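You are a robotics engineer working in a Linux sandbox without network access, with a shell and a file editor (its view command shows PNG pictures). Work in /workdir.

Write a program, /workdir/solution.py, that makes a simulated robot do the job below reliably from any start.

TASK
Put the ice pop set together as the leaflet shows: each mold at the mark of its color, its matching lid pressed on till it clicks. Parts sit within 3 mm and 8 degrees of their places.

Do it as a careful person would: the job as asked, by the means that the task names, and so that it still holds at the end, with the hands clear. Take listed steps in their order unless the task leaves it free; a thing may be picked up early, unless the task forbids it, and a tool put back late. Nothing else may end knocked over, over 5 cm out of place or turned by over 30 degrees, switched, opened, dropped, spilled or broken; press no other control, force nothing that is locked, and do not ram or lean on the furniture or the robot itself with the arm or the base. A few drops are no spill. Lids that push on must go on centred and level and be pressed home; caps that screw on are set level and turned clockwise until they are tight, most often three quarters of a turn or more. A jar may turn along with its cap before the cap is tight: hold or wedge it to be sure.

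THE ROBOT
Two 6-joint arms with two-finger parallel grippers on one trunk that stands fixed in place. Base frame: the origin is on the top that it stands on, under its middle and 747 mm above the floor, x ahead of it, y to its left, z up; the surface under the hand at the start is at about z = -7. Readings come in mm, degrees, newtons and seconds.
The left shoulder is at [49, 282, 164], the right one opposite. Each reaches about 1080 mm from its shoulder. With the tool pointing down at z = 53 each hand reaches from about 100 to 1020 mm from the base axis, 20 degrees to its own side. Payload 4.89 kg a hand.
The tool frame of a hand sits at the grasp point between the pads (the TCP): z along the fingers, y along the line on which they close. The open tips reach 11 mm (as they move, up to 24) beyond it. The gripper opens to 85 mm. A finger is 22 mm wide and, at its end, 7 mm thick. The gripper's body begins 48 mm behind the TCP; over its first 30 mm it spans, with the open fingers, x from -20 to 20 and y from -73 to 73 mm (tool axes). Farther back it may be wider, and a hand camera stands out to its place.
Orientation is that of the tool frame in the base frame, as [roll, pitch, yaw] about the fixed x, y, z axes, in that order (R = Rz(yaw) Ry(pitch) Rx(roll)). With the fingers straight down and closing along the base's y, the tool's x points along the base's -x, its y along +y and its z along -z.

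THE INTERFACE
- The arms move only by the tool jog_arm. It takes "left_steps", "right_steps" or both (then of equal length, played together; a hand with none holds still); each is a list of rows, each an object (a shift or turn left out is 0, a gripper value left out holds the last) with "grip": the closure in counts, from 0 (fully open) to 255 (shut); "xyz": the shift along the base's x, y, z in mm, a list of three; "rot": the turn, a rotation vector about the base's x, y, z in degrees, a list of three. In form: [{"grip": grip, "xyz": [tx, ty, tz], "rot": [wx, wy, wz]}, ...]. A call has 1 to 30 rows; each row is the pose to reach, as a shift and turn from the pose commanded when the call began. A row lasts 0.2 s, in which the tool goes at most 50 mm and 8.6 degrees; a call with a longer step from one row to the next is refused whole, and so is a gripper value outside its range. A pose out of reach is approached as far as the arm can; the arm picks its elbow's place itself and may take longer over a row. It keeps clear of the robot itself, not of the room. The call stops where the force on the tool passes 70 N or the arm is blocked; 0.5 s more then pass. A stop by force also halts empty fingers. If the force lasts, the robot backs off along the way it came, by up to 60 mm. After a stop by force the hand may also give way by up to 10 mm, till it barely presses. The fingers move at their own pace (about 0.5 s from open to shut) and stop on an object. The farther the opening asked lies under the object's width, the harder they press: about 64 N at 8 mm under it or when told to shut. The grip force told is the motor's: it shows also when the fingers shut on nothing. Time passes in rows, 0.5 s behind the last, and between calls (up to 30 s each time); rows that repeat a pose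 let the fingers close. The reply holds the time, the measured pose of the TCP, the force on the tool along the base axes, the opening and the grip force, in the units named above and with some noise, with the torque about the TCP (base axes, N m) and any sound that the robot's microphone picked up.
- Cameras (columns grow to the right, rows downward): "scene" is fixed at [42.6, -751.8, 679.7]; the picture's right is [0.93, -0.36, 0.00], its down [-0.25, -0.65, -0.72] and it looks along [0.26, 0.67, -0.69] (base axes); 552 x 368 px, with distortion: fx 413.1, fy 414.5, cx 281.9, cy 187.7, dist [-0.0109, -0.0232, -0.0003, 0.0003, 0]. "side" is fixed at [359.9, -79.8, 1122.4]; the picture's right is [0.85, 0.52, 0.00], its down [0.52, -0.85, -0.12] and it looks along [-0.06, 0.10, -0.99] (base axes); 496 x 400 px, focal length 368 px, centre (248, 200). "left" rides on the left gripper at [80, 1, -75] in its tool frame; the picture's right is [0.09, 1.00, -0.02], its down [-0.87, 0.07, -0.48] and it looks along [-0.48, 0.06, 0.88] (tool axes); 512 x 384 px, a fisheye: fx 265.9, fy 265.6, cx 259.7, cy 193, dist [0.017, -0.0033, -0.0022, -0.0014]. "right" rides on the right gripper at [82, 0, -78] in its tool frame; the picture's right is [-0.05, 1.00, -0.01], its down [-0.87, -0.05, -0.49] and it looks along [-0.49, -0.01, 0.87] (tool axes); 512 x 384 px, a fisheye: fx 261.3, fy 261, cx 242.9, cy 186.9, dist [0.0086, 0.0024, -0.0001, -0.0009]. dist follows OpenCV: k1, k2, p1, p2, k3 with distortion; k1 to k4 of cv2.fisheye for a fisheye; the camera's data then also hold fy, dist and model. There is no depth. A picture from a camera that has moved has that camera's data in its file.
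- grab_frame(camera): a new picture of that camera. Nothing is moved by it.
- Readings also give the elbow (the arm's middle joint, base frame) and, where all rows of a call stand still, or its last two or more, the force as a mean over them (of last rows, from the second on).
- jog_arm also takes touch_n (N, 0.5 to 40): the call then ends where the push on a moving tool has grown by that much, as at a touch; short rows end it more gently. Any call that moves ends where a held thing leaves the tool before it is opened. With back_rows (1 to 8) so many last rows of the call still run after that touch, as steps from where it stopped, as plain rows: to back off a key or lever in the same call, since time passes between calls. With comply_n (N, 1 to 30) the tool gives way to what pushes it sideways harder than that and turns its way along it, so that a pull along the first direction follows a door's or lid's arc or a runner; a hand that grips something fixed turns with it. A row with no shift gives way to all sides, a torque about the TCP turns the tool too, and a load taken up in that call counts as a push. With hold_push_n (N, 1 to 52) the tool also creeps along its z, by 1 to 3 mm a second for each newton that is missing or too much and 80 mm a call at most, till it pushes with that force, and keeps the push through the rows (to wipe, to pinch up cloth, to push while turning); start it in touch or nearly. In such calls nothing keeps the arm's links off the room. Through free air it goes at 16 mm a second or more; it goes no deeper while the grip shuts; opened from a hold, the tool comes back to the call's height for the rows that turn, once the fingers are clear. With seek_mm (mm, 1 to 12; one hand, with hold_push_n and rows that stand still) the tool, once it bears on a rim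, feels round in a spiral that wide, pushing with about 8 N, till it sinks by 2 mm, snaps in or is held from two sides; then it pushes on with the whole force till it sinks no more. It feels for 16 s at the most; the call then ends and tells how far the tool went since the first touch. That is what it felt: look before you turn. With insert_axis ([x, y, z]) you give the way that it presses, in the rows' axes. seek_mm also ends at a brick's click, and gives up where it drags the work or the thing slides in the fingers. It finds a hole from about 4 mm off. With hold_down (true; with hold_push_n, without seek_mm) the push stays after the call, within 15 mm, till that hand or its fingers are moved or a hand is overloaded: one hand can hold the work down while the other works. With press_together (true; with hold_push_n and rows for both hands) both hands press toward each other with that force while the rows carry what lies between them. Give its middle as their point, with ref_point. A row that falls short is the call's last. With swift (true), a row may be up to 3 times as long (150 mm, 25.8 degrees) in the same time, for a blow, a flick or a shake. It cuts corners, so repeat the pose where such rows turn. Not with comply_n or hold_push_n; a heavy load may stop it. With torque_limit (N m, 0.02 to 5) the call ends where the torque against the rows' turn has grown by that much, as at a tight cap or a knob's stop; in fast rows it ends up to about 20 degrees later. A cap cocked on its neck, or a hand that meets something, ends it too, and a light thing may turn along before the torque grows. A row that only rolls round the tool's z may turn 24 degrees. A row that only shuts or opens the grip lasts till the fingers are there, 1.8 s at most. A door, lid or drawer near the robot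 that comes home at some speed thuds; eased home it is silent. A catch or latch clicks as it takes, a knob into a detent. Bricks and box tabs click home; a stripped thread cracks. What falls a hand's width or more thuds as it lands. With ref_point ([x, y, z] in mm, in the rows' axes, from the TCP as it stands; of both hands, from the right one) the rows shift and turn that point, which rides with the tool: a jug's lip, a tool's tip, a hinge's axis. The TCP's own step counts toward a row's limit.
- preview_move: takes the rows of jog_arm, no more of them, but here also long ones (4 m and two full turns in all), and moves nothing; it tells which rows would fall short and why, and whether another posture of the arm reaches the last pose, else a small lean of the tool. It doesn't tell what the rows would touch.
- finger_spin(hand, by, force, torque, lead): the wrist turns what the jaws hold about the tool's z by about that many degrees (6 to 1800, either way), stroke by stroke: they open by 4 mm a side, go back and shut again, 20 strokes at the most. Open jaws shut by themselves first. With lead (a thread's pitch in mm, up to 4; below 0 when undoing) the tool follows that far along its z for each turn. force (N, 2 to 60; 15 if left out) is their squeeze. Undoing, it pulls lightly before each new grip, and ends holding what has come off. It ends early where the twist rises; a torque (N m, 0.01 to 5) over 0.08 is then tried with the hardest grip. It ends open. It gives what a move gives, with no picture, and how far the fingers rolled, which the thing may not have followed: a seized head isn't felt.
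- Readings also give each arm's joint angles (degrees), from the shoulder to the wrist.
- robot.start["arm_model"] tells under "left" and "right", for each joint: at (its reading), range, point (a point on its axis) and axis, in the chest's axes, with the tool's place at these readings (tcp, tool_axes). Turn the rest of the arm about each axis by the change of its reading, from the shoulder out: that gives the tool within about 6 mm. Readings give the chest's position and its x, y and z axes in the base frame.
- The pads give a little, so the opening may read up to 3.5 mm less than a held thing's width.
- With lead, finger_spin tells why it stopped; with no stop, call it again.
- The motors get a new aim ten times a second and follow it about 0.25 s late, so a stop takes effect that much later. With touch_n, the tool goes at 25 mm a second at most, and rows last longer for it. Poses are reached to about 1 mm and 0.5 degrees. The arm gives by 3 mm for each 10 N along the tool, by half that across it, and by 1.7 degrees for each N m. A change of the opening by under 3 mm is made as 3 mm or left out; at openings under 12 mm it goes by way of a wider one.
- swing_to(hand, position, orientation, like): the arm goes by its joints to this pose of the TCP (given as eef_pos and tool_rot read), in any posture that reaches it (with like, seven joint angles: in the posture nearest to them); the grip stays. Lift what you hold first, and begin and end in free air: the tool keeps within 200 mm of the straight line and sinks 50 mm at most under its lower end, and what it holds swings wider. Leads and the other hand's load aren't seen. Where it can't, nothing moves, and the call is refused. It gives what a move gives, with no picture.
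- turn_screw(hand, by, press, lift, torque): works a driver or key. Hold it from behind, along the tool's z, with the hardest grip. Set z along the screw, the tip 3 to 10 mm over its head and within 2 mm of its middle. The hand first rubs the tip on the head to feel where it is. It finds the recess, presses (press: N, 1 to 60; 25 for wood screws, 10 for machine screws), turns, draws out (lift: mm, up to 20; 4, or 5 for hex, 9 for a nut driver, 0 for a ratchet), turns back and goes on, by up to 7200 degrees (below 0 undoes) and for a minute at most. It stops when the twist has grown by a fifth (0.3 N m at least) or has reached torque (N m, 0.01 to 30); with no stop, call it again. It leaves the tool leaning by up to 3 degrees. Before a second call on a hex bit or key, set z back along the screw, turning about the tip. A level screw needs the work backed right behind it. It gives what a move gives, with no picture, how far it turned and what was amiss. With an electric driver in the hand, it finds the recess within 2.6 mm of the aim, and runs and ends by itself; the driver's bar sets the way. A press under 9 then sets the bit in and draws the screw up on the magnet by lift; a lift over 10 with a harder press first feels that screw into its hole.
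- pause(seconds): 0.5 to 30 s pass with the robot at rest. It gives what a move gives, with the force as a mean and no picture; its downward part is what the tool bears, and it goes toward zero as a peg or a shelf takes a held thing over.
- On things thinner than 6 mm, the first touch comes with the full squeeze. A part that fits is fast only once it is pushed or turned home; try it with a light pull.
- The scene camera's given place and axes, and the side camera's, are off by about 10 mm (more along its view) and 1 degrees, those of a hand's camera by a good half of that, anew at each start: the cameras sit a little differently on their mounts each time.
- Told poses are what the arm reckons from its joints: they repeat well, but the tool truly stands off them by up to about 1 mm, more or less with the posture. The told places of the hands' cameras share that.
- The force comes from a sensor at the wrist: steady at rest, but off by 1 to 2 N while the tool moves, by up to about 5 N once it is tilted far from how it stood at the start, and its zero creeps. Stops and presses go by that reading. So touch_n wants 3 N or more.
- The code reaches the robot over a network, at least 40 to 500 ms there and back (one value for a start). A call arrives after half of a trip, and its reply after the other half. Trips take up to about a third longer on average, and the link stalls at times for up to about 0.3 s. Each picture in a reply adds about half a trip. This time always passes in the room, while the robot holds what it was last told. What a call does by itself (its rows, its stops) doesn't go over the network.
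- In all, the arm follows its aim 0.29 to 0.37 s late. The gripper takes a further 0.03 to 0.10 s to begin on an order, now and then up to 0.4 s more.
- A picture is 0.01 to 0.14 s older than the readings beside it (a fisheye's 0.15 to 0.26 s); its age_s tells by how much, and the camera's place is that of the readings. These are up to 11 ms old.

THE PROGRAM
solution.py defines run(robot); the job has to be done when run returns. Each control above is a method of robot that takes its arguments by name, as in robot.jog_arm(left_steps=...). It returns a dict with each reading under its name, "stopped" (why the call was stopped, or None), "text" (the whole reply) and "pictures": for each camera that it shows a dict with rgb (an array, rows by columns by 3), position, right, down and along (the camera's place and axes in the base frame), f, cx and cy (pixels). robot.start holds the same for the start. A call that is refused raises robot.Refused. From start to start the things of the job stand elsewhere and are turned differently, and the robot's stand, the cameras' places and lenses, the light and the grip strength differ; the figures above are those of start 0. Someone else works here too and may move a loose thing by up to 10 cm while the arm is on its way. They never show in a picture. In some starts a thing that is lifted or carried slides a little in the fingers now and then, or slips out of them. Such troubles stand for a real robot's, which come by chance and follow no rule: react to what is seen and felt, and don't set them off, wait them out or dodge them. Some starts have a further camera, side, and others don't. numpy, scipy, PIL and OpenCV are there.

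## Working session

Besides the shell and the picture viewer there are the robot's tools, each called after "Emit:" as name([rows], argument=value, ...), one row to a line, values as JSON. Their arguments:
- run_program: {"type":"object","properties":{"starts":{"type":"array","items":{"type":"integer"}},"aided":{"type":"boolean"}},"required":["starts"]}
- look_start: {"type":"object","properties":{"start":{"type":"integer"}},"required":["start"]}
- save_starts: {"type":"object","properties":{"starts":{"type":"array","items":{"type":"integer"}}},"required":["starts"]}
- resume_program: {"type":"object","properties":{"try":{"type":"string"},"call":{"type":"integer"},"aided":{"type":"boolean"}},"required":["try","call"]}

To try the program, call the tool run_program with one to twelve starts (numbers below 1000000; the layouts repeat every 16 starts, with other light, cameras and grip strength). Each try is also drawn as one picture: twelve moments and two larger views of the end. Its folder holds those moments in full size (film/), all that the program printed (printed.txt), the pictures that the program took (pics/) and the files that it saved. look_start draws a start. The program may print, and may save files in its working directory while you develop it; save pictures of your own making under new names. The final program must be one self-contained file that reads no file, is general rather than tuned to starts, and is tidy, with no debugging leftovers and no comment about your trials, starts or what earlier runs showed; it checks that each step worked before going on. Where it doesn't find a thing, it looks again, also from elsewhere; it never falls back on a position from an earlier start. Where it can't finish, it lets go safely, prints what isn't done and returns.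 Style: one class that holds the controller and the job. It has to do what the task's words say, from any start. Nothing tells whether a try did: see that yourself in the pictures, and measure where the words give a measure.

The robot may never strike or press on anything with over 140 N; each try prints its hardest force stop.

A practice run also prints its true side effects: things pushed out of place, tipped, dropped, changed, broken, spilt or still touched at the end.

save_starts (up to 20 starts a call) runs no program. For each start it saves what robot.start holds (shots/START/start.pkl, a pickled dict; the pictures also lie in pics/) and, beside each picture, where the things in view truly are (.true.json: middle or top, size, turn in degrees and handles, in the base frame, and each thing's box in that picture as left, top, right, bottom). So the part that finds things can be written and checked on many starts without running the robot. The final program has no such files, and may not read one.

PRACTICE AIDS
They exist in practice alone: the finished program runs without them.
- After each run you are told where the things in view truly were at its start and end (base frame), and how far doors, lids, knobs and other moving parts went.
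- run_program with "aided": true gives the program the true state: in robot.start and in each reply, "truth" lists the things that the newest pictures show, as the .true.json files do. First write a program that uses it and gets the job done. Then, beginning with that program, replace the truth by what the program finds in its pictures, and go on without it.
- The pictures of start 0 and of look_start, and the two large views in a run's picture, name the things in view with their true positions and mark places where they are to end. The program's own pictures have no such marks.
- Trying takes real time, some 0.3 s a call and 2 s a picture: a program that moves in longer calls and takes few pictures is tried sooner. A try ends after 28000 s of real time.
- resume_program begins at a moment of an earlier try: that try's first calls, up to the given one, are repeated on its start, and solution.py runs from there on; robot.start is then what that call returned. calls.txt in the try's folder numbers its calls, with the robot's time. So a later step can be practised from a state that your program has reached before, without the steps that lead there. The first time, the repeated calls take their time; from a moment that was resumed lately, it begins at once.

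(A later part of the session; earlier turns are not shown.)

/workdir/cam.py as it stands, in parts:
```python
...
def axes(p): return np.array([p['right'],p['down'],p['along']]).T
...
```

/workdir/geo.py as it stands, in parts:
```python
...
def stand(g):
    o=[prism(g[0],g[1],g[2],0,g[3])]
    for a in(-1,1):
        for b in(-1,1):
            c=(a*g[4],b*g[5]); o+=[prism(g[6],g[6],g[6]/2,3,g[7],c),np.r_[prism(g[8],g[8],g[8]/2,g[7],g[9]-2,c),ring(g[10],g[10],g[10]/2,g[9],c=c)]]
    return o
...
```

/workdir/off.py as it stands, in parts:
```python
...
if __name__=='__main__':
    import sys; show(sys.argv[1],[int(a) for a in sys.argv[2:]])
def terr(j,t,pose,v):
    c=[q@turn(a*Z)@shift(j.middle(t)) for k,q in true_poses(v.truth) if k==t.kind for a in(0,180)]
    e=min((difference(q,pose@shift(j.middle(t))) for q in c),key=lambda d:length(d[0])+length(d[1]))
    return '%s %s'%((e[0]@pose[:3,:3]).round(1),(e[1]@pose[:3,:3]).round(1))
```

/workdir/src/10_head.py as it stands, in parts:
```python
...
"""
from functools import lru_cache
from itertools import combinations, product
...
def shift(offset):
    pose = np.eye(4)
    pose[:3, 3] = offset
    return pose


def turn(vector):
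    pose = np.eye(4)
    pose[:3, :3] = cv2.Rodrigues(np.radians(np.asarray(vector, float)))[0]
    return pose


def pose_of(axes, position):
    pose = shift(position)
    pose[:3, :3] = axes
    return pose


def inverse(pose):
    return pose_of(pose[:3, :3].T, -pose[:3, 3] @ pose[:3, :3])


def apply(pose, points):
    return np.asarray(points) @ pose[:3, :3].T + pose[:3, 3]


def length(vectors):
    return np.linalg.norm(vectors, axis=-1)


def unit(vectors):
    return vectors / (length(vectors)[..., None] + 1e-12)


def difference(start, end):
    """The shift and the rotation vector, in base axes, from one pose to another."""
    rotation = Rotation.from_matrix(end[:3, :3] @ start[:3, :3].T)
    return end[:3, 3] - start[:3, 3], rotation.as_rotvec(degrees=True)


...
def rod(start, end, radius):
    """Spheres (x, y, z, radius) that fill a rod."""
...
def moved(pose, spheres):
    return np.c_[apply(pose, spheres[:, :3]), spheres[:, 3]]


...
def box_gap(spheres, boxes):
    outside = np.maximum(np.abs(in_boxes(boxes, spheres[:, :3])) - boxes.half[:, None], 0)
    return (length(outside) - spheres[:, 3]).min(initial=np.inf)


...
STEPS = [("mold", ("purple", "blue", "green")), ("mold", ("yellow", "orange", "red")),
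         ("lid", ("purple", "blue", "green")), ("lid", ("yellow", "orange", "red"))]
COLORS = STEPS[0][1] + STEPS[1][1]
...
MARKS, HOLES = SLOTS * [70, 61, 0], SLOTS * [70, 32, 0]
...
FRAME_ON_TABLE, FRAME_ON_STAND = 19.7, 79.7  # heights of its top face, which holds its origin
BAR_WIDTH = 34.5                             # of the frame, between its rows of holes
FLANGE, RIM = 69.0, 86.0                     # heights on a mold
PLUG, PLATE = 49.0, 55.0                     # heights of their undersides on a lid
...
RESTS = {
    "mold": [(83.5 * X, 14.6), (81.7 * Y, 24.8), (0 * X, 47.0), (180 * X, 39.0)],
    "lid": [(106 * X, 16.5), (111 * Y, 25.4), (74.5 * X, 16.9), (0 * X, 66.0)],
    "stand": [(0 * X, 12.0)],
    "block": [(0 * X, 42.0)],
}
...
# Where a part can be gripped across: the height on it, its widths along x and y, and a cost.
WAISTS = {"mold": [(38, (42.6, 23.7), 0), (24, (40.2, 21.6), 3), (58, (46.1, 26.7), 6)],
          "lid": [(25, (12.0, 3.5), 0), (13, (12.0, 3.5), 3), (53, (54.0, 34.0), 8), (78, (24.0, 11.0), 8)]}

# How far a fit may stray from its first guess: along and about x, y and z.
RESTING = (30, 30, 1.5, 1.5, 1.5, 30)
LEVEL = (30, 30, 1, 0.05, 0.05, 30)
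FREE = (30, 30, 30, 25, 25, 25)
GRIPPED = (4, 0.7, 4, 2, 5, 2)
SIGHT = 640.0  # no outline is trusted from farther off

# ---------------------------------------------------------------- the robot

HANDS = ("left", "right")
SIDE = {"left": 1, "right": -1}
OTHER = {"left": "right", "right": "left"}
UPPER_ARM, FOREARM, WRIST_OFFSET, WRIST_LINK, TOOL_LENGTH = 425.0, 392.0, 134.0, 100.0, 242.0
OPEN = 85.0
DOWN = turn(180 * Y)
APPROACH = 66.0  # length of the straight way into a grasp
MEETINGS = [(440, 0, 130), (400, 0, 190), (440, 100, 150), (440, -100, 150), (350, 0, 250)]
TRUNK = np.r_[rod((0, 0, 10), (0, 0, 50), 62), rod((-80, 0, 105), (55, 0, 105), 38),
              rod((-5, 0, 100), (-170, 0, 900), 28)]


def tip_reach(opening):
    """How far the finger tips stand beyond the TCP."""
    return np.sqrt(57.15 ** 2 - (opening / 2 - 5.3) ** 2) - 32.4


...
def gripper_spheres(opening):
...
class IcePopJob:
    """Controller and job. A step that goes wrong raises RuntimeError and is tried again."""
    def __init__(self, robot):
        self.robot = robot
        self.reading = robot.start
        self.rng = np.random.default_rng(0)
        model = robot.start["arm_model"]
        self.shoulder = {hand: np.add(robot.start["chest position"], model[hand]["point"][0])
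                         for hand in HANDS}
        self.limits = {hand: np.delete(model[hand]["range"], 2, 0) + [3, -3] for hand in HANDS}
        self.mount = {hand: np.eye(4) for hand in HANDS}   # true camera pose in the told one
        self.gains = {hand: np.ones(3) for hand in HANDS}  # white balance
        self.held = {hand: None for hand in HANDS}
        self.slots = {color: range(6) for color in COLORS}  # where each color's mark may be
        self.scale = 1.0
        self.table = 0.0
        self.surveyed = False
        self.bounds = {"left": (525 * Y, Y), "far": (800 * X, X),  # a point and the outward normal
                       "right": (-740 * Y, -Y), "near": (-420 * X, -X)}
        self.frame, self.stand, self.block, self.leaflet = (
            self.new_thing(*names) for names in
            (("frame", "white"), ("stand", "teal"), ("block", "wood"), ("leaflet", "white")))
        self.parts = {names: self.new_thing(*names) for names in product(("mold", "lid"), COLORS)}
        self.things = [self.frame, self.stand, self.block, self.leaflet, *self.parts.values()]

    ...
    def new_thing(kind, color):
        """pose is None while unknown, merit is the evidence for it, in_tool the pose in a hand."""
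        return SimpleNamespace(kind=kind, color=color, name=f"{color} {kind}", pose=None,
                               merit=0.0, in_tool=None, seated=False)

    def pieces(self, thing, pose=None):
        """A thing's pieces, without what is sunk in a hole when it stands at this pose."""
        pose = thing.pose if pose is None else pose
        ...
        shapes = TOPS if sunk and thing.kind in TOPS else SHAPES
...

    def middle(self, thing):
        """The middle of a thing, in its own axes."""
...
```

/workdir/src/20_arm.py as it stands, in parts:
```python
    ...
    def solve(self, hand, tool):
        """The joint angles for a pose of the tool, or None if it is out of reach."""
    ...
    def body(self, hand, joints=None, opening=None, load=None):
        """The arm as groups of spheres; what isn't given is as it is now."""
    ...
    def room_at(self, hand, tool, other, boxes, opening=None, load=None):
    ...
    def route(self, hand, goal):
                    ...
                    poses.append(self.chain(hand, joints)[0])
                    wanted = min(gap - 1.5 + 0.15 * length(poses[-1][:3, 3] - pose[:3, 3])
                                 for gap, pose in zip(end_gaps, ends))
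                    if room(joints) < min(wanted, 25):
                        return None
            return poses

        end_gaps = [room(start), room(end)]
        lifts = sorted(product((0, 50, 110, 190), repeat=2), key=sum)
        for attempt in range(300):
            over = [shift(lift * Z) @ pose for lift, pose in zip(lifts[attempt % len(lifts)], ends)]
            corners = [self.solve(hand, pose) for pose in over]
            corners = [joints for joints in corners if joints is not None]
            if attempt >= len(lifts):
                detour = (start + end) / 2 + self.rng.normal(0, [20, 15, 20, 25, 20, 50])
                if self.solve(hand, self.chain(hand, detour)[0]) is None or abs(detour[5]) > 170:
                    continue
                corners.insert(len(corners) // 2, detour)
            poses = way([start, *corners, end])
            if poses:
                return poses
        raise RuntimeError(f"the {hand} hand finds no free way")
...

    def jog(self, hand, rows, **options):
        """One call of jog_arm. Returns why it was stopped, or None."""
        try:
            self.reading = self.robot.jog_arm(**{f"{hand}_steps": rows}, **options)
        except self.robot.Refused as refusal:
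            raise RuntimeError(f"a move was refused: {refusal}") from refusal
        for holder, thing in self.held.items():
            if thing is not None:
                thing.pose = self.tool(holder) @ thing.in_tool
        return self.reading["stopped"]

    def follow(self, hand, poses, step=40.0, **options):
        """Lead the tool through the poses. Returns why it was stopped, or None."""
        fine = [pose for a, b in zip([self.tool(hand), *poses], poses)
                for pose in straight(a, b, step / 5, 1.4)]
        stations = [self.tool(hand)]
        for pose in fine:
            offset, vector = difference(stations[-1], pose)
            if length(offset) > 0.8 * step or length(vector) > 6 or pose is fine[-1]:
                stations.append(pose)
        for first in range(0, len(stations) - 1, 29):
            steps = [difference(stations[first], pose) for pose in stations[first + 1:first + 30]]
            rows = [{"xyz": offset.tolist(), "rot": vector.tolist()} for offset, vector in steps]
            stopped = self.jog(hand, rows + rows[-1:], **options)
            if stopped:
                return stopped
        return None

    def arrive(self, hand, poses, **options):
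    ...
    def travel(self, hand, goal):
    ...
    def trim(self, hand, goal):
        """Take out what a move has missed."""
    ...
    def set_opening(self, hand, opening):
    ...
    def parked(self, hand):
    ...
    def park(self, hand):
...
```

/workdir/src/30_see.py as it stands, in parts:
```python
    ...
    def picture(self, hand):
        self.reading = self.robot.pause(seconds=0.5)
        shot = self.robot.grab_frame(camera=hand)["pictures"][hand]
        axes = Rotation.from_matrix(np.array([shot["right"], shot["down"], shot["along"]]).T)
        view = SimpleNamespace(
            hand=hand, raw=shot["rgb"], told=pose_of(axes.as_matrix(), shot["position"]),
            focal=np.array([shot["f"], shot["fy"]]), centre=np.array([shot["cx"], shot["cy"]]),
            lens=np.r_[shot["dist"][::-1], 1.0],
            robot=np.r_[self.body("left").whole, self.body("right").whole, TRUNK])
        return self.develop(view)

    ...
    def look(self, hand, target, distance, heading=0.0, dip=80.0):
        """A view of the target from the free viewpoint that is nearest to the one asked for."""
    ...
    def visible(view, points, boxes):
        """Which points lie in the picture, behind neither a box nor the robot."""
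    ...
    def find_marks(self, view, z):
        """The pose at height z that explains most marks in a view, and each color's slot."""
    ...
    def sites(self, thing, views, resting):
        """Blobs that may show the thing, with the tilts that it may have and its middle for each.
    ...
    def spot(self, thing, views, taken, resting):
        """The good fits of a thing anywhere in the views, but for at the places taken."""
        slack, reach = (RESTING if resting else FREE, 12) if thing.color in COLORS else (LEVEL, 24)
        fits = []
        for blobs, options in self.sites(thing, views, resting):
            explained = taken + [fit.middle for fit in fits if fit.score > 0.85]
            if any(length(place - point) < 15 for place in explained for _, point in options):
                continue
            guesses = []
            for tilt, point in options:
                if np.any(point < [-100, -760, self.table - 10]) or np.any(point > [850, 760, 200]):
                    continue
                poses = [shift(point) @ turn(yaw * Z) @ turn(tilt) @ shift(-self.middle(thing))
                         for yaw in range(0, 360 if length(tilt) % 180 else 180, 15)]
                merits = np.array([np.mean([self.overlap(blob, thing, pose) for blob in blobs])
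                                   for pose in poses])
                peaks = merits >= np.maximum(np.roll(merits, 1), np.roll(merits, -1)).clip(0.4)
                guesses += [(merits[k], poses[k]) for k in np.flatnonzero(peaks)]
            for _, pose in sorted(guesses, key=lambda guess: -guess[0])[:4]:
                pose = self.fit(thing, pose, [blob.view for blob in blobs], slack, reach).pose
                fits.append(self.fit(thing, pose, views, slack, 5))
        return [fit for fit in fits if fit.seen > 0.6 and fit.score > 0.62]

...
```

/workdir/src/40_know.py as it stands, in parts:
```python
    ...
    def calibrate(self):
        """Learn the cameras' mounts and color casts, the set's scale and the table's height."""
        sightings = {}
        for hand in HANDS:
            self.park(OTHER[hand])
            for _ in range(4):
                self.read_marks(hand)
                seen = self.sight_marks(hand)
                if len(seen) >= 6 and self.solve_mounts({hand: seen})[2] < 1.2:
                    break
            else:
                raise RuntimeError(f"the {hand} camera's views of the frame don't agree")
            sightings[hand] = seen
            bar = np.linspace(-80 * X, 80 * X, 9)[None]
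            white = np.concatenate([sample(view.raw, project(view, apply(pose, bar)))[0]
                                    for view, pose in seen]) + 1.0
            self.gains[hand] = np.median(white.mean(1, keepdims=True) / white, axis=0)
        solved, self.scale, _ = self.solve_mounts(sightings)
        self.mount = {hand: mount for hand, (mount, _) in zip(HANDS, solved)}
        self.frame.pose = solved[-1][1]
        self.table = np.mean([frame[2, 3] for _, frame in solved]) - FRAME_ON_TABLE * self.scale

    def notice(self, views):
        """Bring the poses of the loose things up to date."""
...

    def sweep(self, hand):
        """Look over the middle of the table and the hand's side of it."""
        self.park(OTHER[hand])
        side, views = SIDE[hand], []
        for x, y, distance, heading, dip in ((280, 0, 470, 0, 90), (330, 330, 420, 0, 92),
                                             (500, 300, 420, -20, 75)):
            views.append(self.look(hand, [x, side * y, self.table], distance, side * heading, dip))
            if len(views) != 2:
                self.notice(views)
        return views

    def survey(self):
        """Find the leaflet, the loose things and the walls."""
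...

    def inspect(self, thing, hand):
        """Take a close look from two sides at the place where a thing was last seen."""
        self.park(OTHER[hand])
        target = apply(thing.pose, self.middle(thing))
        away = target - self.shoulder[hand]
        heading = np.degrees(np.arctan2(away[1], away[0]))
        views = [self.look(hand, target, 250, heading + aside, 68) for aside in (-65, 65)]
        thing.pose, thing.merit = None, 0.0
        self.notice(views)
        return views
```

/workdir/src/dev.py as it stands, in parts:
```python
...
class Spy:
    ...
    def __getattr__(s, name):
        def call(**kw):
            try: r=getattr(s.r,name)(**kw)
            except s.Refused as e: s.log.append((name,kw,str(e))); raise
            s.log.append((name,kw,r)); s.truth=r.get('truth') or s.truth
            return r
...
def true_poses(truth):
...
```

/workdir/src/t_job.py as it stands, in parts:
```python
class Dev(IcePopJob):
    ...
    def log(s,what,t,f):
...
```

```bash
cd /workdir && grep -v "^left\|^right\|^chest\|^heard" runs/011_start3/printed.txt | sed 's/: the force on the tool changed.*tool got//; s/\.0* / /g; s/  */ /g' | head -52 | cut -c1-150
```

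```text
white frame
 92 pre white frame score 1 seen 0.76 [ 0.2 0.1 -0.3] [ 0 -0 0.] err [-0.1 0.7 -0.1] [ 0 -0 0.4]
 grip 32.1 31.8 57.6 [-0.5, 0.0, 0.1]
 101 held white frame score 1 seen 0.85 [ 0.4 0.1 -0.5] [ 0.2 -0.4 0.1] err [-0.4 0.4 -0 ] [ 0 -0.1 0.5]
 107 own white frame score 1 seen 0.85 [0.2 0.5 0.2] [ 0.1 -0 -0 ] err [-0 0.1 -0.5] [ 0.1 0 -0.1]
 107 other white frame score 0.98 seen 0.86 [-0.7 0.1 0.4] [ 0.1 -0 -0.3] err [-0.9 -0.4 -0.3] [ 0.1 0 -0.3]
 107 held white frame score 0.99 seen 0.86 [0.2 0.5 0.2] [ 0 -0.1 -0.1] err [ 0 0 -0.4] [ 0 -0 -0.1]
 107 base teal stand score 0.88 seen 0.52 [ 0.4 -0.7 -0.3] [-0 -0 -0.2] err [ 0.1 -0.9 1.2] [0 0 0.2]
 down stopped in row 12 (right hand) [-0 0.49 -1.68] [0.0, -0.7, -0.1]
 123 set white frame score 0.99 seen 0.94 [-0.3 -0 -1.3] [ 0.1 -0.3 0.3] err [-0.2 0.1 -0.1] [ 0.1 -0.3 0.5]
purple mold
 136 pre purple mold score 0.98 seen 1 [-0.7 0.4 0.1] [ 0 -0.3 0.6] err [-1.1 0.4 -0.3] [0 0.1 0.1]
 grip 39.7 42.5 54.2 [-0.6, -0.7, 1.1]
 145 held purple mold score 0.99 seen 0.79 [ 1.2 -0.2 0.6] [ 0.2 -0.8 -0.3] err [-0 0.2 0.3] [ 0.4 -0.8 0.2]
 152 held purple mold score 0.99 seen 0.80 [ 0.1 -0.7 -0.7] [1.2 0.1 0.2] err [ 0.1 -0.9 -0.9] [0.1 0.1 0.2]
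 grip 26.5 26.3 57.7 [-0.1, -0.7, 0.1]
 164 held purple mold score 0.95 seen 0.89 [0.1 0.7 0.9] [-0.5 0.1 0.6] err [ 0.2 -0.1 0.5] [0.1 0.1 0.4]
 171 own white frame score 0.99 seen 0.66 [-1 -0.3 -0.8] [-0.3 -0.2 -0.1] err [-0.9 -0.2 0.4] [-0.3 -0.2 0.1]
 171 other white frame score 0.97 seen 0.85 [-0.4 -0.5 -0.3] [-0.3 -0 0.3] err [-0.3 -0.4 0.8] [-0.3 -0 0.6]
 171 held purple mold score 0.96 seen 0.79 [-0.7 -0.1 -0.6] [ 0.5 0.3 -0.2] err [-1 0.5 -0.6] [0.5 0.2 0.2]
 171 base white frame score 0.97 seen 0.85 [-1.2 -0.2 -0.6] [-0 -0 0.1] err [-1.1 -0.1 0.5] [-0 0 0.3]
 down stopped in row 11 (left hand) [ 0.02 -0.13 -0.05] [-0.1, -0.2, 0.8]
 187 set purple mold score 0.97 seen 1 [ 0.4 -0.7 -0.7] [-1.6 0 0.1] err [-0.4 -0.4 -0.4] [-1.6 0.1 0.4]
blue mold
 199 pre blue mold score 1 seen 1 [-0.1 0.4 0.3] [ 0 -0.2 0.2] err [-0.9 0.2 -0.2] [ 0.1 -0.1 -0.2]
 grip 39.7 42.5 52.9 [-0.3, -0.8, 0.2]
 208 held blue mold score 1 seen 0.77 [0.7 0 0.3] [-0 -0.9 0 ] err [-0.8 -0.4 0 ] [ 0.4 -1.7 -0.1]
 215 held blue mold score 0.99 seen 0.84 [ 0.2 0.7 -0.1] [-0.2 0.1 0.6] err [-0.1 0.5 -0 ] [ 1.1 -0.1 0.7]
 grip 26.5 26.3 57.2 [-0.8, 1.2, 1.8]
 227 held blue mold score 0.94 seen 0.89 [-0.8 -0.8 0.5] [ 0.4 -0.7 -0.2] err [-0.6 0.4 0.1] [ 1.5 -0.6 0.5]
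 234 own white frame score 1 seen 0.83 [ 0.9 0.3 -0.6] [-0.1 -0.1 0.2] err [-0.2 0.2 -0.1] [-0.1 -0.1 0.5]
 234 other white frame score 0.99 seen 0.78 [ 0.3 0.2 -0.3] [ 0.3 -0.3 0.1] err [-0.8 0.2 0.3] [ 0.3 -0.3 0.4]
 234 held blue mold score 0.96 seen 0.81 [ 0.5 -0.1 -0.2] [-1.2 -0 -0.1] err [-0.4 0.8 -0.4] [-3.5 -0.2 0.6]
 234 base white frame score 0.99 seen 0.83 [ 0.9 0.1 -0.5] [ 0 -0 0.1] err [-0.1 0 -0 ] [-0 -0 0.4]
 down stopped in row 10 (right hand) [ 0.09 -1.09 0.78] [-0.2, -0.3, 1.0]
 250 set blue mold score 1 seen 1 [ 0.1 -1.9 0.9] [-1.4 0.2 -0.3] err [-0.8 -0.6 0.6] [-1.4 0.2 0.1]
purple lid
 261 pre purple lid score 0.99 seen 0.86 [ 0.1 0.1 -0.6] [-0.1 0.2 -0 ] err [ 0.5 -0.1 -1 ] [-0 0.2 0.2]
 grip 11.2 10.7 35.1 [-0.2, 0.0, 0.1]
 270 held purple lid score 1 seen 0.24 [-0.3 -0 -0.3] [ 0 -0.1 0.2] err [ 0.6 0.1 -0.6] [0 0 0.1]
 278 held purple lid score 0.89 seen 1 [-0.3 -1.2 0 ] [-0.3 -0.7 -0.5] err [ 0.1 -0.2 0.8] [ 0.4 -0.8 0.3]
 grip 10.2 11.1 48.1 [0.2, 0.3, 0.3]
 290 held purple lid score 0.97 seen 0.57 [ 0.4 -0.3 -0.2] [0.1 0 0 ] err [-0.1 0.1 0.4] [-0.3 -0.8 0.1]
 298 own white frame score 0.99 seen 0.71 [-0.4 -0.7 -0 ] [ 0.1 -0.1 -0.2] err [-0.5 0.4 -0.1] [ 0.1 -0.1 0.2]
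 298 other white frame score 0.98 seen 0.85 [-0 -0.2 -0.1] [-0.1 -0.1 0.1] err [-0.1 0.8 -0.1] [-0.1 -0.1 0.5]
 298 held purple lid score 0.92 seen 0.64 [ 0.3 0 -0.4] [-0.2 -0.1 0 ] err [-0.8 -0 0.4] [-0.2 -0.2 0.5]
 298 base white frame score 0.99 seen 0.85 [-0.5 -0.5 0 ] [-0 -0 -0.1] err [-0.6 0.5 -0 ] [-0 -0 0.3]
 down stopped in row 10 (left hand) [ 0.13 -0.1 2.44] [1.1, -0.7, 0.9]
time: 584.5
 pressed [ 0.33 -0.7 1.04]
Traceback (most recent call last):
 File "solution.py", line 1214, in run
```

```bash
cd /workdir && cat > src/50_plan.py <<'E'
    # ------------------------------------------------------------ planning

    def top_grasps(self, thing):
        """The two grasps from straight above. A grasp has the tool's pose in the thing's axes."""
        tips, width, spare = TOP_GRASPS[thing.kind]
        width *= self.scale
        tool = shift((tips * self.scale + tip_reach(width)) * Z) @ DOWN
        return [SimpleNamespace(tool=tool @ turn(flip * Z), width=width, opening=width + spare, cost=0.0)
                for flip in (0, 180)]

    def side_grasps(self, thing):
        """Grasps across a part, from roughly above, as deep as the table allows."""
        leans = [0] if thing.pose[2, 2] > 0.9 else [0, 11, -11, 22, -22]
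        for (z, widths, cost), face, lean, pitch, flip in product(
                WAISTS[thing.kind], range(4), leans, range(-48, 85, 12), (0, 180)):
            width = widths[face % 2] * self.scale
            tool = (shift(z * self.scale * Z) @ turn((90 * face + lean) * Z) @ turn((90 + pitch) * X)
                    @ turn((90 + flip) * Z))
            across, closing, ahead, height = (thing.pose @ tool)[2]
            if ahead < -0.55:
                spare = height - self.table - 3 - 11 * abs(across) - (width / 2 + 14) * abs(closing)
                depth = min(spare / -ahead, 13)
                if depth > 1.5:
                    tilt = np.degrees(np.arccos(min(-ahead, 1)))
                    yield SimpleNamespace(
                        tool=tool @ shift((depth - tip_reach(width)) * Z), width=width,
                        opening=width + 16, cost=4 + cost + (lean / 6) ** 2 + tilt / 9 + 10 / depth)

    def approach_room(self, hand, tool, opening, other, boxes):
        """The least room on the straight way in along the fingers."""
        room = np.inf
        for back in np.linspace(0, APPROACH, 4):
            room = min(room, self.room_at(hand, tool @ shift(-back * Z), other, boxes, opening))
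            if room < 0:
                break
        return room

    def ranked_grasps(self, thing):
        """The free grasps of a thing where it is, as (cost, hand, grasp), the best first."""
        grasps = [] if thing is self.frame else list(self.side_grasps(thing))
        own = self.boxes(*(other for other in self.things if other is not thing))
        grasps = [grasp for grasp in grasps if box_gap(
            moved(thing.pose @ grasp.tool, gripper_spheres(round(grasp.width + 12))), own) > 0]
        if thing.pose[2, 2] > 0.6:
            grasps += self.top_grasps(thing)
        boxes, ranked = self.boxes(thing), []
        for hand in HANDS:
            other = self.parked(OTHER[hand])
            for grasp in grasps:
                tool = thing.pose @ grasp.tool
                room = self.approach_room(hand, tool, grasp.opening, other, boxes)
                if room > 1.2:
                    reach_over = max(0, -SIDE[hand] * tool[1, 3]) / 100
                    variety = thing.troubles * self.rng.random()
                    ranked.append((grasp.cost + reach_over + variety + 40 / min(room, 12), hand, grasp))
        return sorted(ranked, key=lambda choice: choice[0])

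    def seat(self, thing, slot=None):
        """The pose at which a thing belongs, or that which it would have in another slot."""
        if thing is self.frame:
            return self.stand.pose @ shift(FRAME_ON_STAND * self.scale * Z)
        hole = HOLES[self.slots[thing.color][0] if slot is None else slot]
        sunk = FLANGE if thing.kind == "mold" else FLANGE - RIM + PLATE
        return self.frame.pose @ shift((hole - sunk * Z) * self.scale)

    def easiest_turn(self, hand, thing, grasp, pose, yaws):
        """The pose, turned by one of the yaws, at which the hand sets a thing down best; or None."""
        beneath = [self.frame, self.parts.get(("mold", thing.color))]
        other, boxes, best = self.parked(OTHER[hand]), self.boxes(thing, *beneath), (-np.inf, None)
        for yaw in yaws:
            turned = pose_of((turn(yaw * Z) @ pose)[:3, :3], pose[:3, 3])
            room = min(self.room_at(hand, shift(up * Z) @ turned @ grasp.tool, other, boxes,
                                    grasp.width + RELEASE) for up in (0, 30, HOVER))
            if room > 1.5:
                merit = min(room, 20) - abs(self.solve(hand, turned @ grasp.tool)[5]) / 10
                best = max(best, (merit, turned), key=lambda choice: choice[0])
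        return best[1]

    def meeting(self, giver, thing, held):
        """A pose at which the giver can hand a part over, and the taker's grasp; or None."""
        taker, boxes, best = OTHER[giver], self.boxes(thing), (7, None)
        wrist = -held.tool[:3, 2]
        roll = turn(np.degrees(np.arctan2(wrist[1], -wrist[0])) * Z)
        for place, heading, tilt in product(MEETINGS, (0, 25, -25), (45, 25, 65)):
            pose = (shift(place + self.table * Z) @ turn((heading + 90 * SIDE[taker]) * Z)
                    @ turn(tilt * Y) @ roll @ shift(-self.middle(thing)))
            joints = self.solve(giver, pose @ held.tool)
            if joints is None or box_gap(moved(pose, rod(0 * Z, 100 * Z, 30)), boxes) < 25:
                continue
            for grasp in self.top_grasps(thing):
                room = self.approach_room(taker, pose @ grasp.tool, grasp.opening,
                                          self.body(giver, joints, held.width), boxes)
                if room > best[0]:
                    other = self.body(taker, self.solve(taker, pose @ grasp.tool), grasp.width)
                    room = min(room, self.approach_room(giver, pose @ held.tool, held.width + RELEASE,
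                                                        other, boxes))
                if room > best[0] + 1:
                    best = (room, (pose, grasp))
            if best[0] > 12:
                break
        return best[1]

    def next_step(self, hand, thing, grasp):
        """With this grasp, the step that brings a thing nearer to its seat; or None."""
        tips = apply(grasp.tool, tip_reach(grasp.width) * Z)
        if grasp.tool[2, 2] < -0.6 and tips[2] > (TOP_GRASPS[thing.kind][0] - 5) * self.scale:
            seat = self.easiest_turn(hand, thing, grasp, self.seat(thing), (0, 180))
            return None if seat is None else partial(self.set_in, hand, seat)
        plan = thing is not self.frame and grasp.tool[2, 0] < 0 and self.meeting(hand, thing, grasp)
        return partial(self.hand_over, hand, *plan) if plan else None

    def choose(self, thing):
        """A hand and a grasp: one that leads on if there is a good one, or else the best."""
        ranked = self.ranked_grasps(thing)
        if not ranked:
            raise RuntimeError(f"no grasp of the {thing.name} is free")
        for cost, hand, grasp in ranked[:30]:
            if cost < ranked[0][0] + 9 and self.next_step(hand, thing, grasp):
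                return hand, grasp
        return ranked[0][1:]

E
cat > src/60_hand.py <<'E'
    # ------------------------------------------------------------ handling

    def grasp_of(self, hand):
        return SimpleNamespace(tool=inverse(self.held[hand].in_tool), width=self.opening(hand))

    def measure_held(self, hand, views):
        """Find how a thing lies in the hand, also if it has slid or swung between the pads."""
        thing, tool = self.held[hand], self.tool(hand)
        pads, fits = tool @ shift(14 * Z), []
        for slip in SLIPS:
            guess = pads @ slip @ inverse(pads) @ thing.pose
            fits.append(self.fit(thing, guess, views, GRIPPED, 12, tool[:3, :3]))
            if fits[-1].score > 0.85:
                break
        fit = max(fits, key=lambda fit: fit.score)
        if fit.score < 0.5:
            raise RuntimeError(f"the {thing.name} isn't seen in the {hand} hand")
        thing.pose, thing.in_tool = fit.pose, inverse(tool) @ fit.pose

    def take(self, hand, thing, grasp):
        """Feel the last straight way into a grasp and close the fingers, or back out again."""
        start, tool = self.tool(hand), thing.pose @ grasp.tool
        touched = self.follow(hand, [tool], step=6, touch_n=4)
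        if length(self.tool(hand)[:3, 3] - tool[:3, 3]) < 4:
            self.trim(hand, self.tool(hand) @ shift(-2 * Z) if touched else tool)
            self.set_opening(hand, grasp.width - 11)
            if -5 < self.opening(hand) - grasp.width < 4.5:
                thing.in_tool, thing.width = inverse(self.tool(hand)) @ thing.pose, self.opening(hand)
                self.held = {hand: thing, OTHER[hand]: None}
                return
            self.set_opening(hand, grasp.opening)
        self.follow(hand, [start], step=15)
        raise RuntimeError(f"the {hand} hand hasn't got hold of the {thing.name}")

    def let_go(self, hand, way_out):
        if self.held[hand] is not None:
            self.held[hand].in_tool, self.held[hand] = None, None
        self.set_opening(hand, self.opening(hand) + RELEASE)
        self.follow(hand, [shift(way_out) @ self.tool(hand)], step=20)

    def pick(self, thing):
        hand, grasp = self.choose(thing)
        self.park(OTHER[hand])
        self.set_opening(hand, grasp.opening)
        self.travel(hand, thing.pose @ grasp.tool @ shift(-APPROACH * Z))
        fit = self.fit(thing, thing.pose, [self.picture(hand)], RESTING)
        if fit.seen > 0.3 and (fit.score < 0.45 or length(fit.pose[:3, 3] - thing.pose[:3, 3]) > 5):
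            raise RuntimeError(f"the {thing.name} isn't where it was")
        if fit.seen > 0.5 and fit.score > 0.75:
            thing.pose = fit.pose
        self.take(hand, thing, grasp)
        way_out = thing.pose[:3, 2] if thing.pose[2, 2] > 0.8 else -self.tool(hand)[:3, 2]
        self.arrive(hand, [shift(APPROACH * way_out) @ self.tool(hand)], step=15)
        self.measure_held(hand, [self.picture(hand)])

    def hand_over(self, giver, pose, grasp):
        taker, thing = OTHER[giver], self.held[giver]
        self.park(taker)
        self.travel(giver, pose @ inverse(thing.in_tool))
        self.set_opening(taker, grasp.opening)
        self.travel(taker, pose @ grasp.tool @ shift(-APPROACH * Z))
        self.measure_held(giver, [self.picture(giver), self.picture(taker)])
        tool = thing.pose @ grasp.tool
        if self.approach_room(taker, tool, grasp.opening, self.body(giver), self.boxes()) < 3:
            raise RuntimeError(f"the {thing.name} has slid in the {giver} hand")
        self.arrive(taker, [tool @ shift(-40 * Z)], step=20)
        self.take(taker, thing, grasp)
        self.let_go(giver, -APPROACH * self.tool(giver)[:3, 2])
        self.measure_held(taker, [self.picture(giver), self.picture(taker)])

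    def lay_down(self, hand):
        """Put what a hand holds on the freest spot of the table."""
        thing, grasp, boxes = self.held[hand], self.grasp_of(hand), self.boxes()
        rest = min((turn(tilt) @ turn(flip * Z) for tilt, _ in RESTS[thing.kind] for flip in (0, 180)),
                   key=lambda pose: (pose @ grasp.tool)[2, 2])
        height = self.table - apply(rest, np.concatenate(self.pieces(thing)))[:, 2].min()
        spots = sorted(product(range(330, 540, 35), range(-330, 340, 55), [height]),
                       key=lambda spot: abs(spot[1]) / 8 - box_gap(np.array([[*spot, 0]]), boxes))
        for spot in spots[:8]:
            pose = self.easiest_turn(hand, thing, grasp, shift(spot + 3 * Z) @ rest, range(0, 360, 30))
            if pose is not None:
                self.park(OTHER[hand])
                self.travel(hand, shift(50 * Z) @ pose @ grasp.tool)
                self.follow(hand, [shift(-4 * Z) @ pose @ grasp.tool], step=5, touch_n=4)
                self.let_go(hand, -APPROACH * self.tool(hand)[:3, 2])
                return
        raise RuntimeError(f"there is no room to lay the {thing.name} down")

    def sight_seat(self, hand, seat):
        """Measure a held thing and its seat with both cameras, whose views the marks tie together."""
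        thing, helper = self.held[hand], OTHER[hand]
        ahead = seat[:3, 1] * -np.sign(seat[:3, 1] @ [0.8, SIDE[helper], 0])
        heading = np.degrees(np.arctan2(ahead[1], ahead[0])) + 8 * thing.troubles * self.rng.normal()
        views = [self.look(helper, apply(thing.pose, self.middle(thing)), 290, heading, 40),
                 self.picture(hand)]
        if thing is self.frame:
            self.measure_held(hand, views[1:])
        fits = [self.fit(self.frame, self.frame.pose, [view], RESTING) for view in views]
        if min(fit.score for fit in fits) > 0.7:
            hole = apply(inverse(self.frame.pose), seat[:3, 3]) * [1, 1, 0]
            views[0].pose = shift(apply(fits[1].pose, hole) - apply(fits[0].pose, hole)) @ views[0].pose
        base = self.stand if thing is self.frame else self.frame
        fit = self.fit(base, base.pose, views[:1] if base is self.stand else views, LEVEL)
        if fit.score < 0.6:
            self.locate(base, [helper])
            raise RuntimeError(f"the {base.name} wasn't where it had been")
        seat = fit.pose @ inverse(base.pose) @ seat
        self.relocate(base, fit.pose)
        self.measure_held(hand, views)
        return seat

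    def press(self, hand):
        """Press a lid on, harder and harder till it clicks. Tells whether it has."""
        for force in (15, 28, 40, 52):
            if not self.clicked:
                self.jog(hand, [{}] * 10, hold_push_n=force, insert_axis=[0, 0, -1])
        if not self.clicked:
            self.jog(hand, [{"xyz": [0, 0, -2.5]}] * 4)
        for _ in range(4):
            force = np.array(self.reading[f"{hand}_wrist_force"])
            if force[2] > 5:
                self.jog(hand, [{"xyz": (force * [0.1, 0.1, 0.25]).tolist()}] * 2)
        return self.clicked

    def set_in(self, hand, seat):
        """Lower a thing into its seat till it is felt there, press a lid on, let go and look."""
        thing = self.held[hand]
        hover = shift((35 if thing is self.frame else HOVER) * Z)
        self.park(OTHER[hand])
        self.travel(hand, hover @ seat @ inverse(thing.in_tool))
        seat = self.sight_seat(hand, seat)
        goal = seat @ inverse(thing.in_tool)
        self.trim(hand, hover @ goal)
        self.clicked = False
        if not self.follow(hand, [shift(16 * Z) @ goal], step=6, touch_n=5):
            self.trim(hand, shift(16 * Z) @ goal)
            self.follow(hand, [shift(-5 * Z) @ goal], step=2, touch_n=5)
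        if 4.5 < self.tool(hand)[2, 3] - goal[2, 3] < 15:
            self.jog(hand, [{}] * 4, hold_push_n=12, seek_mm=4, insert_axis=[0, 0, -1])
        if self.tool(hand)[2, 3] - goal[2, 3] > 5.5:
            self.follow(hand, [hover @ goal], step=15)
            raise RuntimeError(f"the {thing.name} hasn't gone in")
        fast = thing.kind != "lid"
        if thing.kind == "lid" and goal[2, 2] < -0.985:
            thing.presses += 1
            fast = self.press(hand) or thing.presses > 2
        thing.pose = seat
        self.let_go(hand, 80 * Z)
        thing.seated = fast
        thing.seated = fast and self.sits(thing, [self.picture(each) for each in HANDS])

    def sits(self, thing, views):
        """Whether the views show a thing where it was put."""
        fit = self.fit(thing, thing.pose, views, SEATED)
        level = {"frame": 0, "mold": FLANGE, "lid": PLATE}[thing.kind] * self.scale * Z
        offset, vector = difference(thing.pose @ shift(level), fit.pose @ shift(level))
        return fit.seen < 0.3 or (fit.score > 0.4 and (
            fit.score < 0.75 or (length(offset) < 3 and length(vector) < 6)))

E
cat > src/70_job.py <<'E'
    # ------------------------------------------------------------ the job

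    def bring_home(self, thing):
        """Take one step after another, each from the state at hand, till a thing is seated."""
        failures = 0
        for _ in range(16):
            hand = next((hand for hand in HANDS if self.held[hand] is not None), None)
            try:
                if hand is None:
                    self.locate(thing)
                    self.pick(thing)
                else:
                    step = (self.held[hand] is thing and failures < 3
                            and self.next_step(hand, thing, self.grasp_of(hand)))
                    (step or partial(self.lay_down, hand))()
                failures = 0
            except RuntimeError as trouble:
                print(f"{thing.name}: {trouble}")
                failures += 1
                thing.troubles = min(thing.troubles + 1, 5)
            if thing.seated or failures > 5:
                return

    def assemble(self):
        self.calibrate()
        self.survey()
        self.locate(self.stand)
        for group in [[self.frame]] + [[self.parts[kind, color] for color in colors]
                                       for kind, colors in STEPS]:
            for thing in group * 2:
                if not thing.seated:
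                    self.bring_home(thing)
            if not all(thing.seated for thing in group):
                raise RuntimeError("a step of the leaflet can't be finished")

    def run(self):
        try:
            self.assemble()
        except RuntimeError as trouble:
            print(f"Giving up: {trouble}")
        for hand in HANDS * 2:
            try:
                if self.held[hand] is not None:
                    self.lay_down(hand)
                self.park(hand)
            except RuntimeError as trouble:
                print(f"While withdrawing: {trouble}")
        left = [thing.name for thing in (self.frame, *self.parts.values()) if not thing.seated]
        print("Not in place: " + ", ".join(left) if left else "The set is put together.")
E
cat > src/90_main.py <<'E'


def run(robot):
    IcePopJob(robot).run()
E
python3 - <<'E'
s=open('/workdir/src/10_head.py').read()
s=s.replace("from functools import lru_cache","from functools import lru_cache, partial")
i=s.index('WAISTS = '); k=s.index('# How far a fit may')
s=s[:i]+'''WAISTS = {"mold": [(38, (45.3, 25.8), 0), (24, (42.6, 23.7), 3), (54, (47.6, 28.0), 6)],
          "lid": [(25, (12.0, 3.5), 0), (13, (12.0, 3.5), 3), (53, (54.0, 34.0), 8),
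                  (78, (24.0, 12.0), 8)]}

# From above: the height of the finger tips on a thing, its width there and the opening to spare.
TOP_GRASPS = {"mold": (73.0, 28.4, 16), "lid": (59.5, 12.0, 22), "frame": (-13.0, 34.5, 14)}

'''+s[k:]
s=s.replace('''BAR_WIDTH = 34.5                             # of the frame, between its rows of holes
''','')
s=s.replace('''    "stand": [(0 * X, 12.0)],''','''    "frame": [(0 * X, FRAME_ON_TABLE)],
    "stand": [(0 * X, 12.0)],''')
s=s.replace('''GRIPPED = (4, 0.7, 4, 2, 5, 2)
''','''GRIPPED = (4, 0.7, 4, 2, 5, 2)
SEATED = (4, 4, 4, 4, 4, 4)
''')
s=s.replace('''SIGHT = 640.0  # no outline is trusted from farther off
''','''SIGHT = 640.0  # no outline is trusted from farther off

# How a thing may have moved between the pads, in the tool's axes.
SLIPS = ([np.eye(4), shift(9 * Z), shift(9 * X), shift(-9 * X), turn(11 * X), turn(-11 * X)]
         + [turn(angle * Y) for angle in (12, -12, 25, -25, 40, -40)])
''')
s=s.replace('''APPROACH = 66.0  # length of the straight way into a grasp
''','''APPROACH = 66.0  # length of the straight way into a grasp
HOVER = 105.0    # of that down into a seat
CRUISE = 130.0   # height above the table at which the hands travel
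RELEASE = 12.0   # the fingers open by this much to let go
''').replace("OPEN = 85.0\n","")
s=s.replace("merit=0.0, in_tool=None, seated=False)","merit=0.0, in_tool=None, width=0.0, seated=False, presses=0, troubles=0)")
s=s.replace("        self.surveyed = False\n","        self.surveyed = False\n        self.clicked = False\n")
s=s.rstrip()+'''

    def relocate(self, thing, pose):
        """Note a thing's new pose. The stand and all that is seated on it move as one."""
        change = pose @ inverse(thing.pose)
        for other in self.things:
            if other is thing or (thing.seated and (other.seated or other is self.stand)):
                other.pose = change @ other.pose

'''
open('/workdir/src/10_head.py','w').write(s)

s=open('/workdir/src/20_arm.py').read()
i=s.index('    def jog('); k=s.index('    def follow(')
s=s[:i]+'''    def take_reading(self, reading):
        """Keep a reply, and keep track of clicks and of what the hands hold."""
        self.reading = reading
        self.clicked |= any(sound in str(reading.get("heard")) for sound in ("snap", "click"))
        for hand, thing in self.held.items():
            if thing is not None:
                thing.pose = self.tool(hand) @ thing.in_tool
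                if self.opening(hand) < max(thing.width - 6, thing.width / 3):
                    self.held[hand], thing.in_tool = None, None
                    raise RuntimeError(f"the {thing.name} has slipped from the {hand} hand")

    def jog(self, hand, rows, **options):
        """One call of jog_arm. Returns why it was stopped, or None."""
        try:
            self.take_reading(self.robot.jog_arm(**{f"{hand}_steps": rows}, **options))
        except self.robot.Refused as refusal:
            raise RuntimeError(f"a move was refused: {refusal}") from refusal
        return self.reading["stopped"]

'''+s[k:]
s=s.replace('''        lifts = sorted(product((0, 50, 110, 190), repeat=2), key=sum)
''','''        lifts = sorted(product((0, 50, 110, 190), repeat=2), key=sum)
        if length((ends[1] - ends[0])[:2, 3]) > 60:
            lowest = [(self.body(hand, joints, load=load).gripper @ [0, 0, 1, -1]).min()
                      for joints in (start, end)]
            lifts = [*(np.maximum(self.table + CRUISE - np.array(lowest), 0) + lifts[:6]), *lifts]
''')
open('/workdir/src/20_arm.py','w').write(s)

s=open('/workdir/src/30_see.py').read()
s=s.replace("self.reading = self.robot.pause(seconds=0.5)","self.take_reading(self.robot.pause(seconds=0.5))")
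s=s.replace('''        fits = []
        for blobs, options in self.sites(''','''        fits = [self.fit(thing, self.seat(thing, slot), views, FREE, reach)
                for slot in range(0 if resting else 6)]
        for blobs, options in self.sites(''')
open('/workdir/src/30_see.py','w').write(s)

s=open('/workdir/src/40_know.py').read()
s=s[:s.index('    def inspect(')]
s=s.replace('''        self.park(OTHER[hand])
        side, views = SIDE[hand], []''','''        self.make_way(hand)
        side, views = SIDE[hand], []''')
s=s.replace('''    def sweep(self''','''    def make_way(self, hand):
        """Give a camera a free view."""
        if self.held[OTHER[hand]] is None or self.held[OTHER[hand]] is self.frame:
            self.park(OTHER[hand])

    def sweep(self''')
s+='''    def inspect(self, thing, hand, target):
        """Look closely at a place from two sides. Returns the views and the best fit of the thing."""
        self.make_way(hand)
        away = target - self.shoulder[hand]
        heading = np.degrees(np.arctan2(away[1], away[0])) + 10 * thing.troubles * self.rng.normal()
        distance = 250 if thing.color in COLORS else 330
        views = [self.look(hand, target, distance, heading + aside, 68) for aside in (-65, 65)]
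        self.notice(views)
        if thing is self.frame:
            guesses = [self.find_marks(view, self.table + z)[0] for view in views for z in (20, 50, 80)]
            if thing.seated:
                guesses = [self.find_marks(view, thing.pose[2, 3])[0] for view in views]
            fits = [self.fit(thing, pose, views, LEVEL if thing.seated else FREE, 16)
                    for pose in guesses if pose is not None]
        else:
            taken = [apply(other.pose, self.middle(other)) for other in self.things
                     if other is not thing and other.color == thing.color and other.merit > 50
                     and not other.seated]
            fits = self.spot(thing, views, taken, resting=True)
            if thing.color in COLORS and not any(fit.score > 0.8 for fit in fits):
                fits += self.spot(thing, views, taken, resting=False)
        return views, max((fit for fit in fits if fit.score > 0.62), key=lambda fit: fit.merit, default=None)

    def locate(self, thing, hands=HANDS):
        """Find a thing exactly: where it was last seen, or else anywhere on the table."""
        places = [] if thing.pose is None else [apply(thing.pose, self.middle(thing))]
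        visited, sweeps = [], list(hands)
        while (places or sweeps) and len(visited) < 8:
            if places:
                visited.append(np.minimum(places.pop(0), [np.inf, np.inf, self.table + 80]))
                hand = max(hands, key=lambda hand: SIDE[hand] * visited[-1][1])
                views, fit = self.inspect(thing, hand, visited[-1])
                if fit and length((fit.middle - visited[-1])[:2]) < 60:
                    thing.pose, thing.merit = thing.pose if thing.seated else fit.pose, fit.merit
                    self.relocate(thing, fit.pose)
                    return
                found = [fit.middle] if fit else []
            else:
                views = self.sweep(sweeps.pop(0 if thing.kind == "mold" else -1))
                found = [] if thing.pose is None else [apply(thing.pose, self.middle(thing))]
            for place in found + self.clues(thing, views):
                if all(length((place - other)[:2]) > 50 for other in visited + places):
                    places.append(place)
        raise RuntimeError(f"the {thing.name} isn't found")

    def clues(self, thing, views):
        """Places where something of the thing's color shows that nothing known accounts for."""
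        if thing is self.frame:
            poses = [self.find_marks(view, self.table + 50)[0] for view in views]
            return [pose[:3, 3] for pose in poses if pose is not None]
        alike = [other for other in self.things
                 if other is not thing and other.color == thing.color and other.pose is not None]
        known = [apply(other.pose, z * Z) for other in alike for z in (20, 50, 80)]
        if thing.color in COLORS:
            known.append(apply(self.frame.pose, MARKS[self.slots[thing.color][0]] * self.scale))
        leaflet = self.boxes(*(other for other in self.things if other is not self.leaflet))
        blobs = [blob for view in views
                 for blob in self.blobs(view, thing.color, self.table + 30, 200, 70000)
                 if np.all(np.abs(blob.point[:2] - [350, 0]) < [450, 700])
                 and self.visible(view, blob.point[None], leaflet)[0]
                 and all(length(np.cross(unit(blob.point - view.pose[:3, 3]), blob.point - point)) > 20
                         for point in known)]
        return [blob.point for blob in sorted(blobs, key=lambda blob: -blob.size)[:3]]

'''
open('/workdir/src/40_know.py','w').write(s)

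open('/workdir/src/t_job.py','w').write('''import sys
class Dev(IcePopJob):
    views=[]; out=open('log.txt','w')
    def say(s,*a): print(len(s.robot.log)-1,*a,file=s.out,flush=True)
    def picture(s,h):
        v=super().picture(h); v.truth=s.robot.truth; v.call=len(s.robot.log)-1; v.tool=s.tool(h)
        v.things=[dict(vars(t)) for t in s.things]; v.held={k:t and t.name for k,t in s.held.items()}
        s.views.append({k:x for k,x in vars(v).items() if k not in('rgb','hsv')}); return v
    def take_reading(s,r):
        if r.get('heard') or (r.get('stopped') and 'as was asked' not in r['stopped']): s.say('!!',r.get('heard'),r.get('stopped'),r['left_wrist_force'],r['right_wrist_force'])
        super().take_reading(r)
    def jog(s,h,rows,**o):
        r=super().jog(h,rows,**o); who=sys._getframe(1).f_code.co_name
        if 'hold_push_n' in o or who=='press': s.say('  push',o.get('hold_push_n'),o.get('seek_mm'),s.tool(h)[:3,3],s.reading[h+'_wrist_force'])
        return r
    def follow(s,h,poses,**o):
        r=super().follow(h,poses,**o)
        if r: s.say('  touch',sys._getframe(1).f_code.co_name,o,difference(poses[-1],s.tool(h))[0].round(1))
        return r
    def fit(s,t,guess,views,*a):
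        f=super().fit(t,guess,views,*a); who=sys._getframe(1).f_code.co_name
        if who in('spot','notice','sight_marks'): return f
        m=shift(s.middle(t)); d=difference(guess@m,f.pose@m); e=''
        if s.robot.truth:
            c=[q@turn(a*Z)@m for k,q in true_poses(s.robot.truth) if k==t.kind for a in(0,180)]
            if c: e=min((difference(q,f.pose@m) for q in c),key=lambda d:length(d[0])+length(d[1])); e='err %.1f %.1f'%(length(e[0]),length(e[1]))
        s.say('  fit',who,t.name,'score %.2f seen %.2f moved %.1f %.1f'%(f.score,f.seen,length(d[0]),length(d[1])),e)
        return f
def wrap(name):
    def f(s,*a,**k):
        s.say(name,*[x if isinstance(x,str) else getattr(x,'name','') for x in a])
        try: r=getattr(IcePopJob,name)(s,*a,**k)
        except RuntimeError as e: s.say('!! error in',name,e); raise
        if name=='take': s.say('  width %.1f want %.1f cost %.1f'%(s.opening(a[0]),a[2].width,a[2].cost),s.reading[a[0]+'_grasp_force'],s.reading[a[0]+'_wrist_force'])
        if name=='set_in' and not all(t.seated for t in s.things if t is s.now): s.say('!! not seated'); print('not seated',s.now.name)
        return r
    setattr(Dev,name,f)
for n in 'locate inspect sweep pick take hand_over lay_down set_in'.split(): wrap(n)
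def home(s,t): s.now=t; s.say('==',t.name); IcePopJob.bring_home(s,t)
Dev.bring_home=home
def run(robot):
    j=Dev(Spy(robot))
    if j.robot.truth: true_poses(j.robot.truth)
    try: j.run()
    except Exception: traceback.print_exc()
    j.say('cpu',time.process_time())
    pickle.dump(dict(views=j.views,state={k:x for k,x in vars(j).items() if k not in('robot',)}),open('survey.pkl','wb'))
''')
s=open('/workdir/src/dev.py').read()
s=s.replace("s.log.append((name,kw,r));","s.log.append(name);")
open('/workdir/src/dev.py','w').write(s)
E
./build.sh t_job.py; python3 -m pyflakes solution.py
```

```text
python3.13: No module named pyflakes
```

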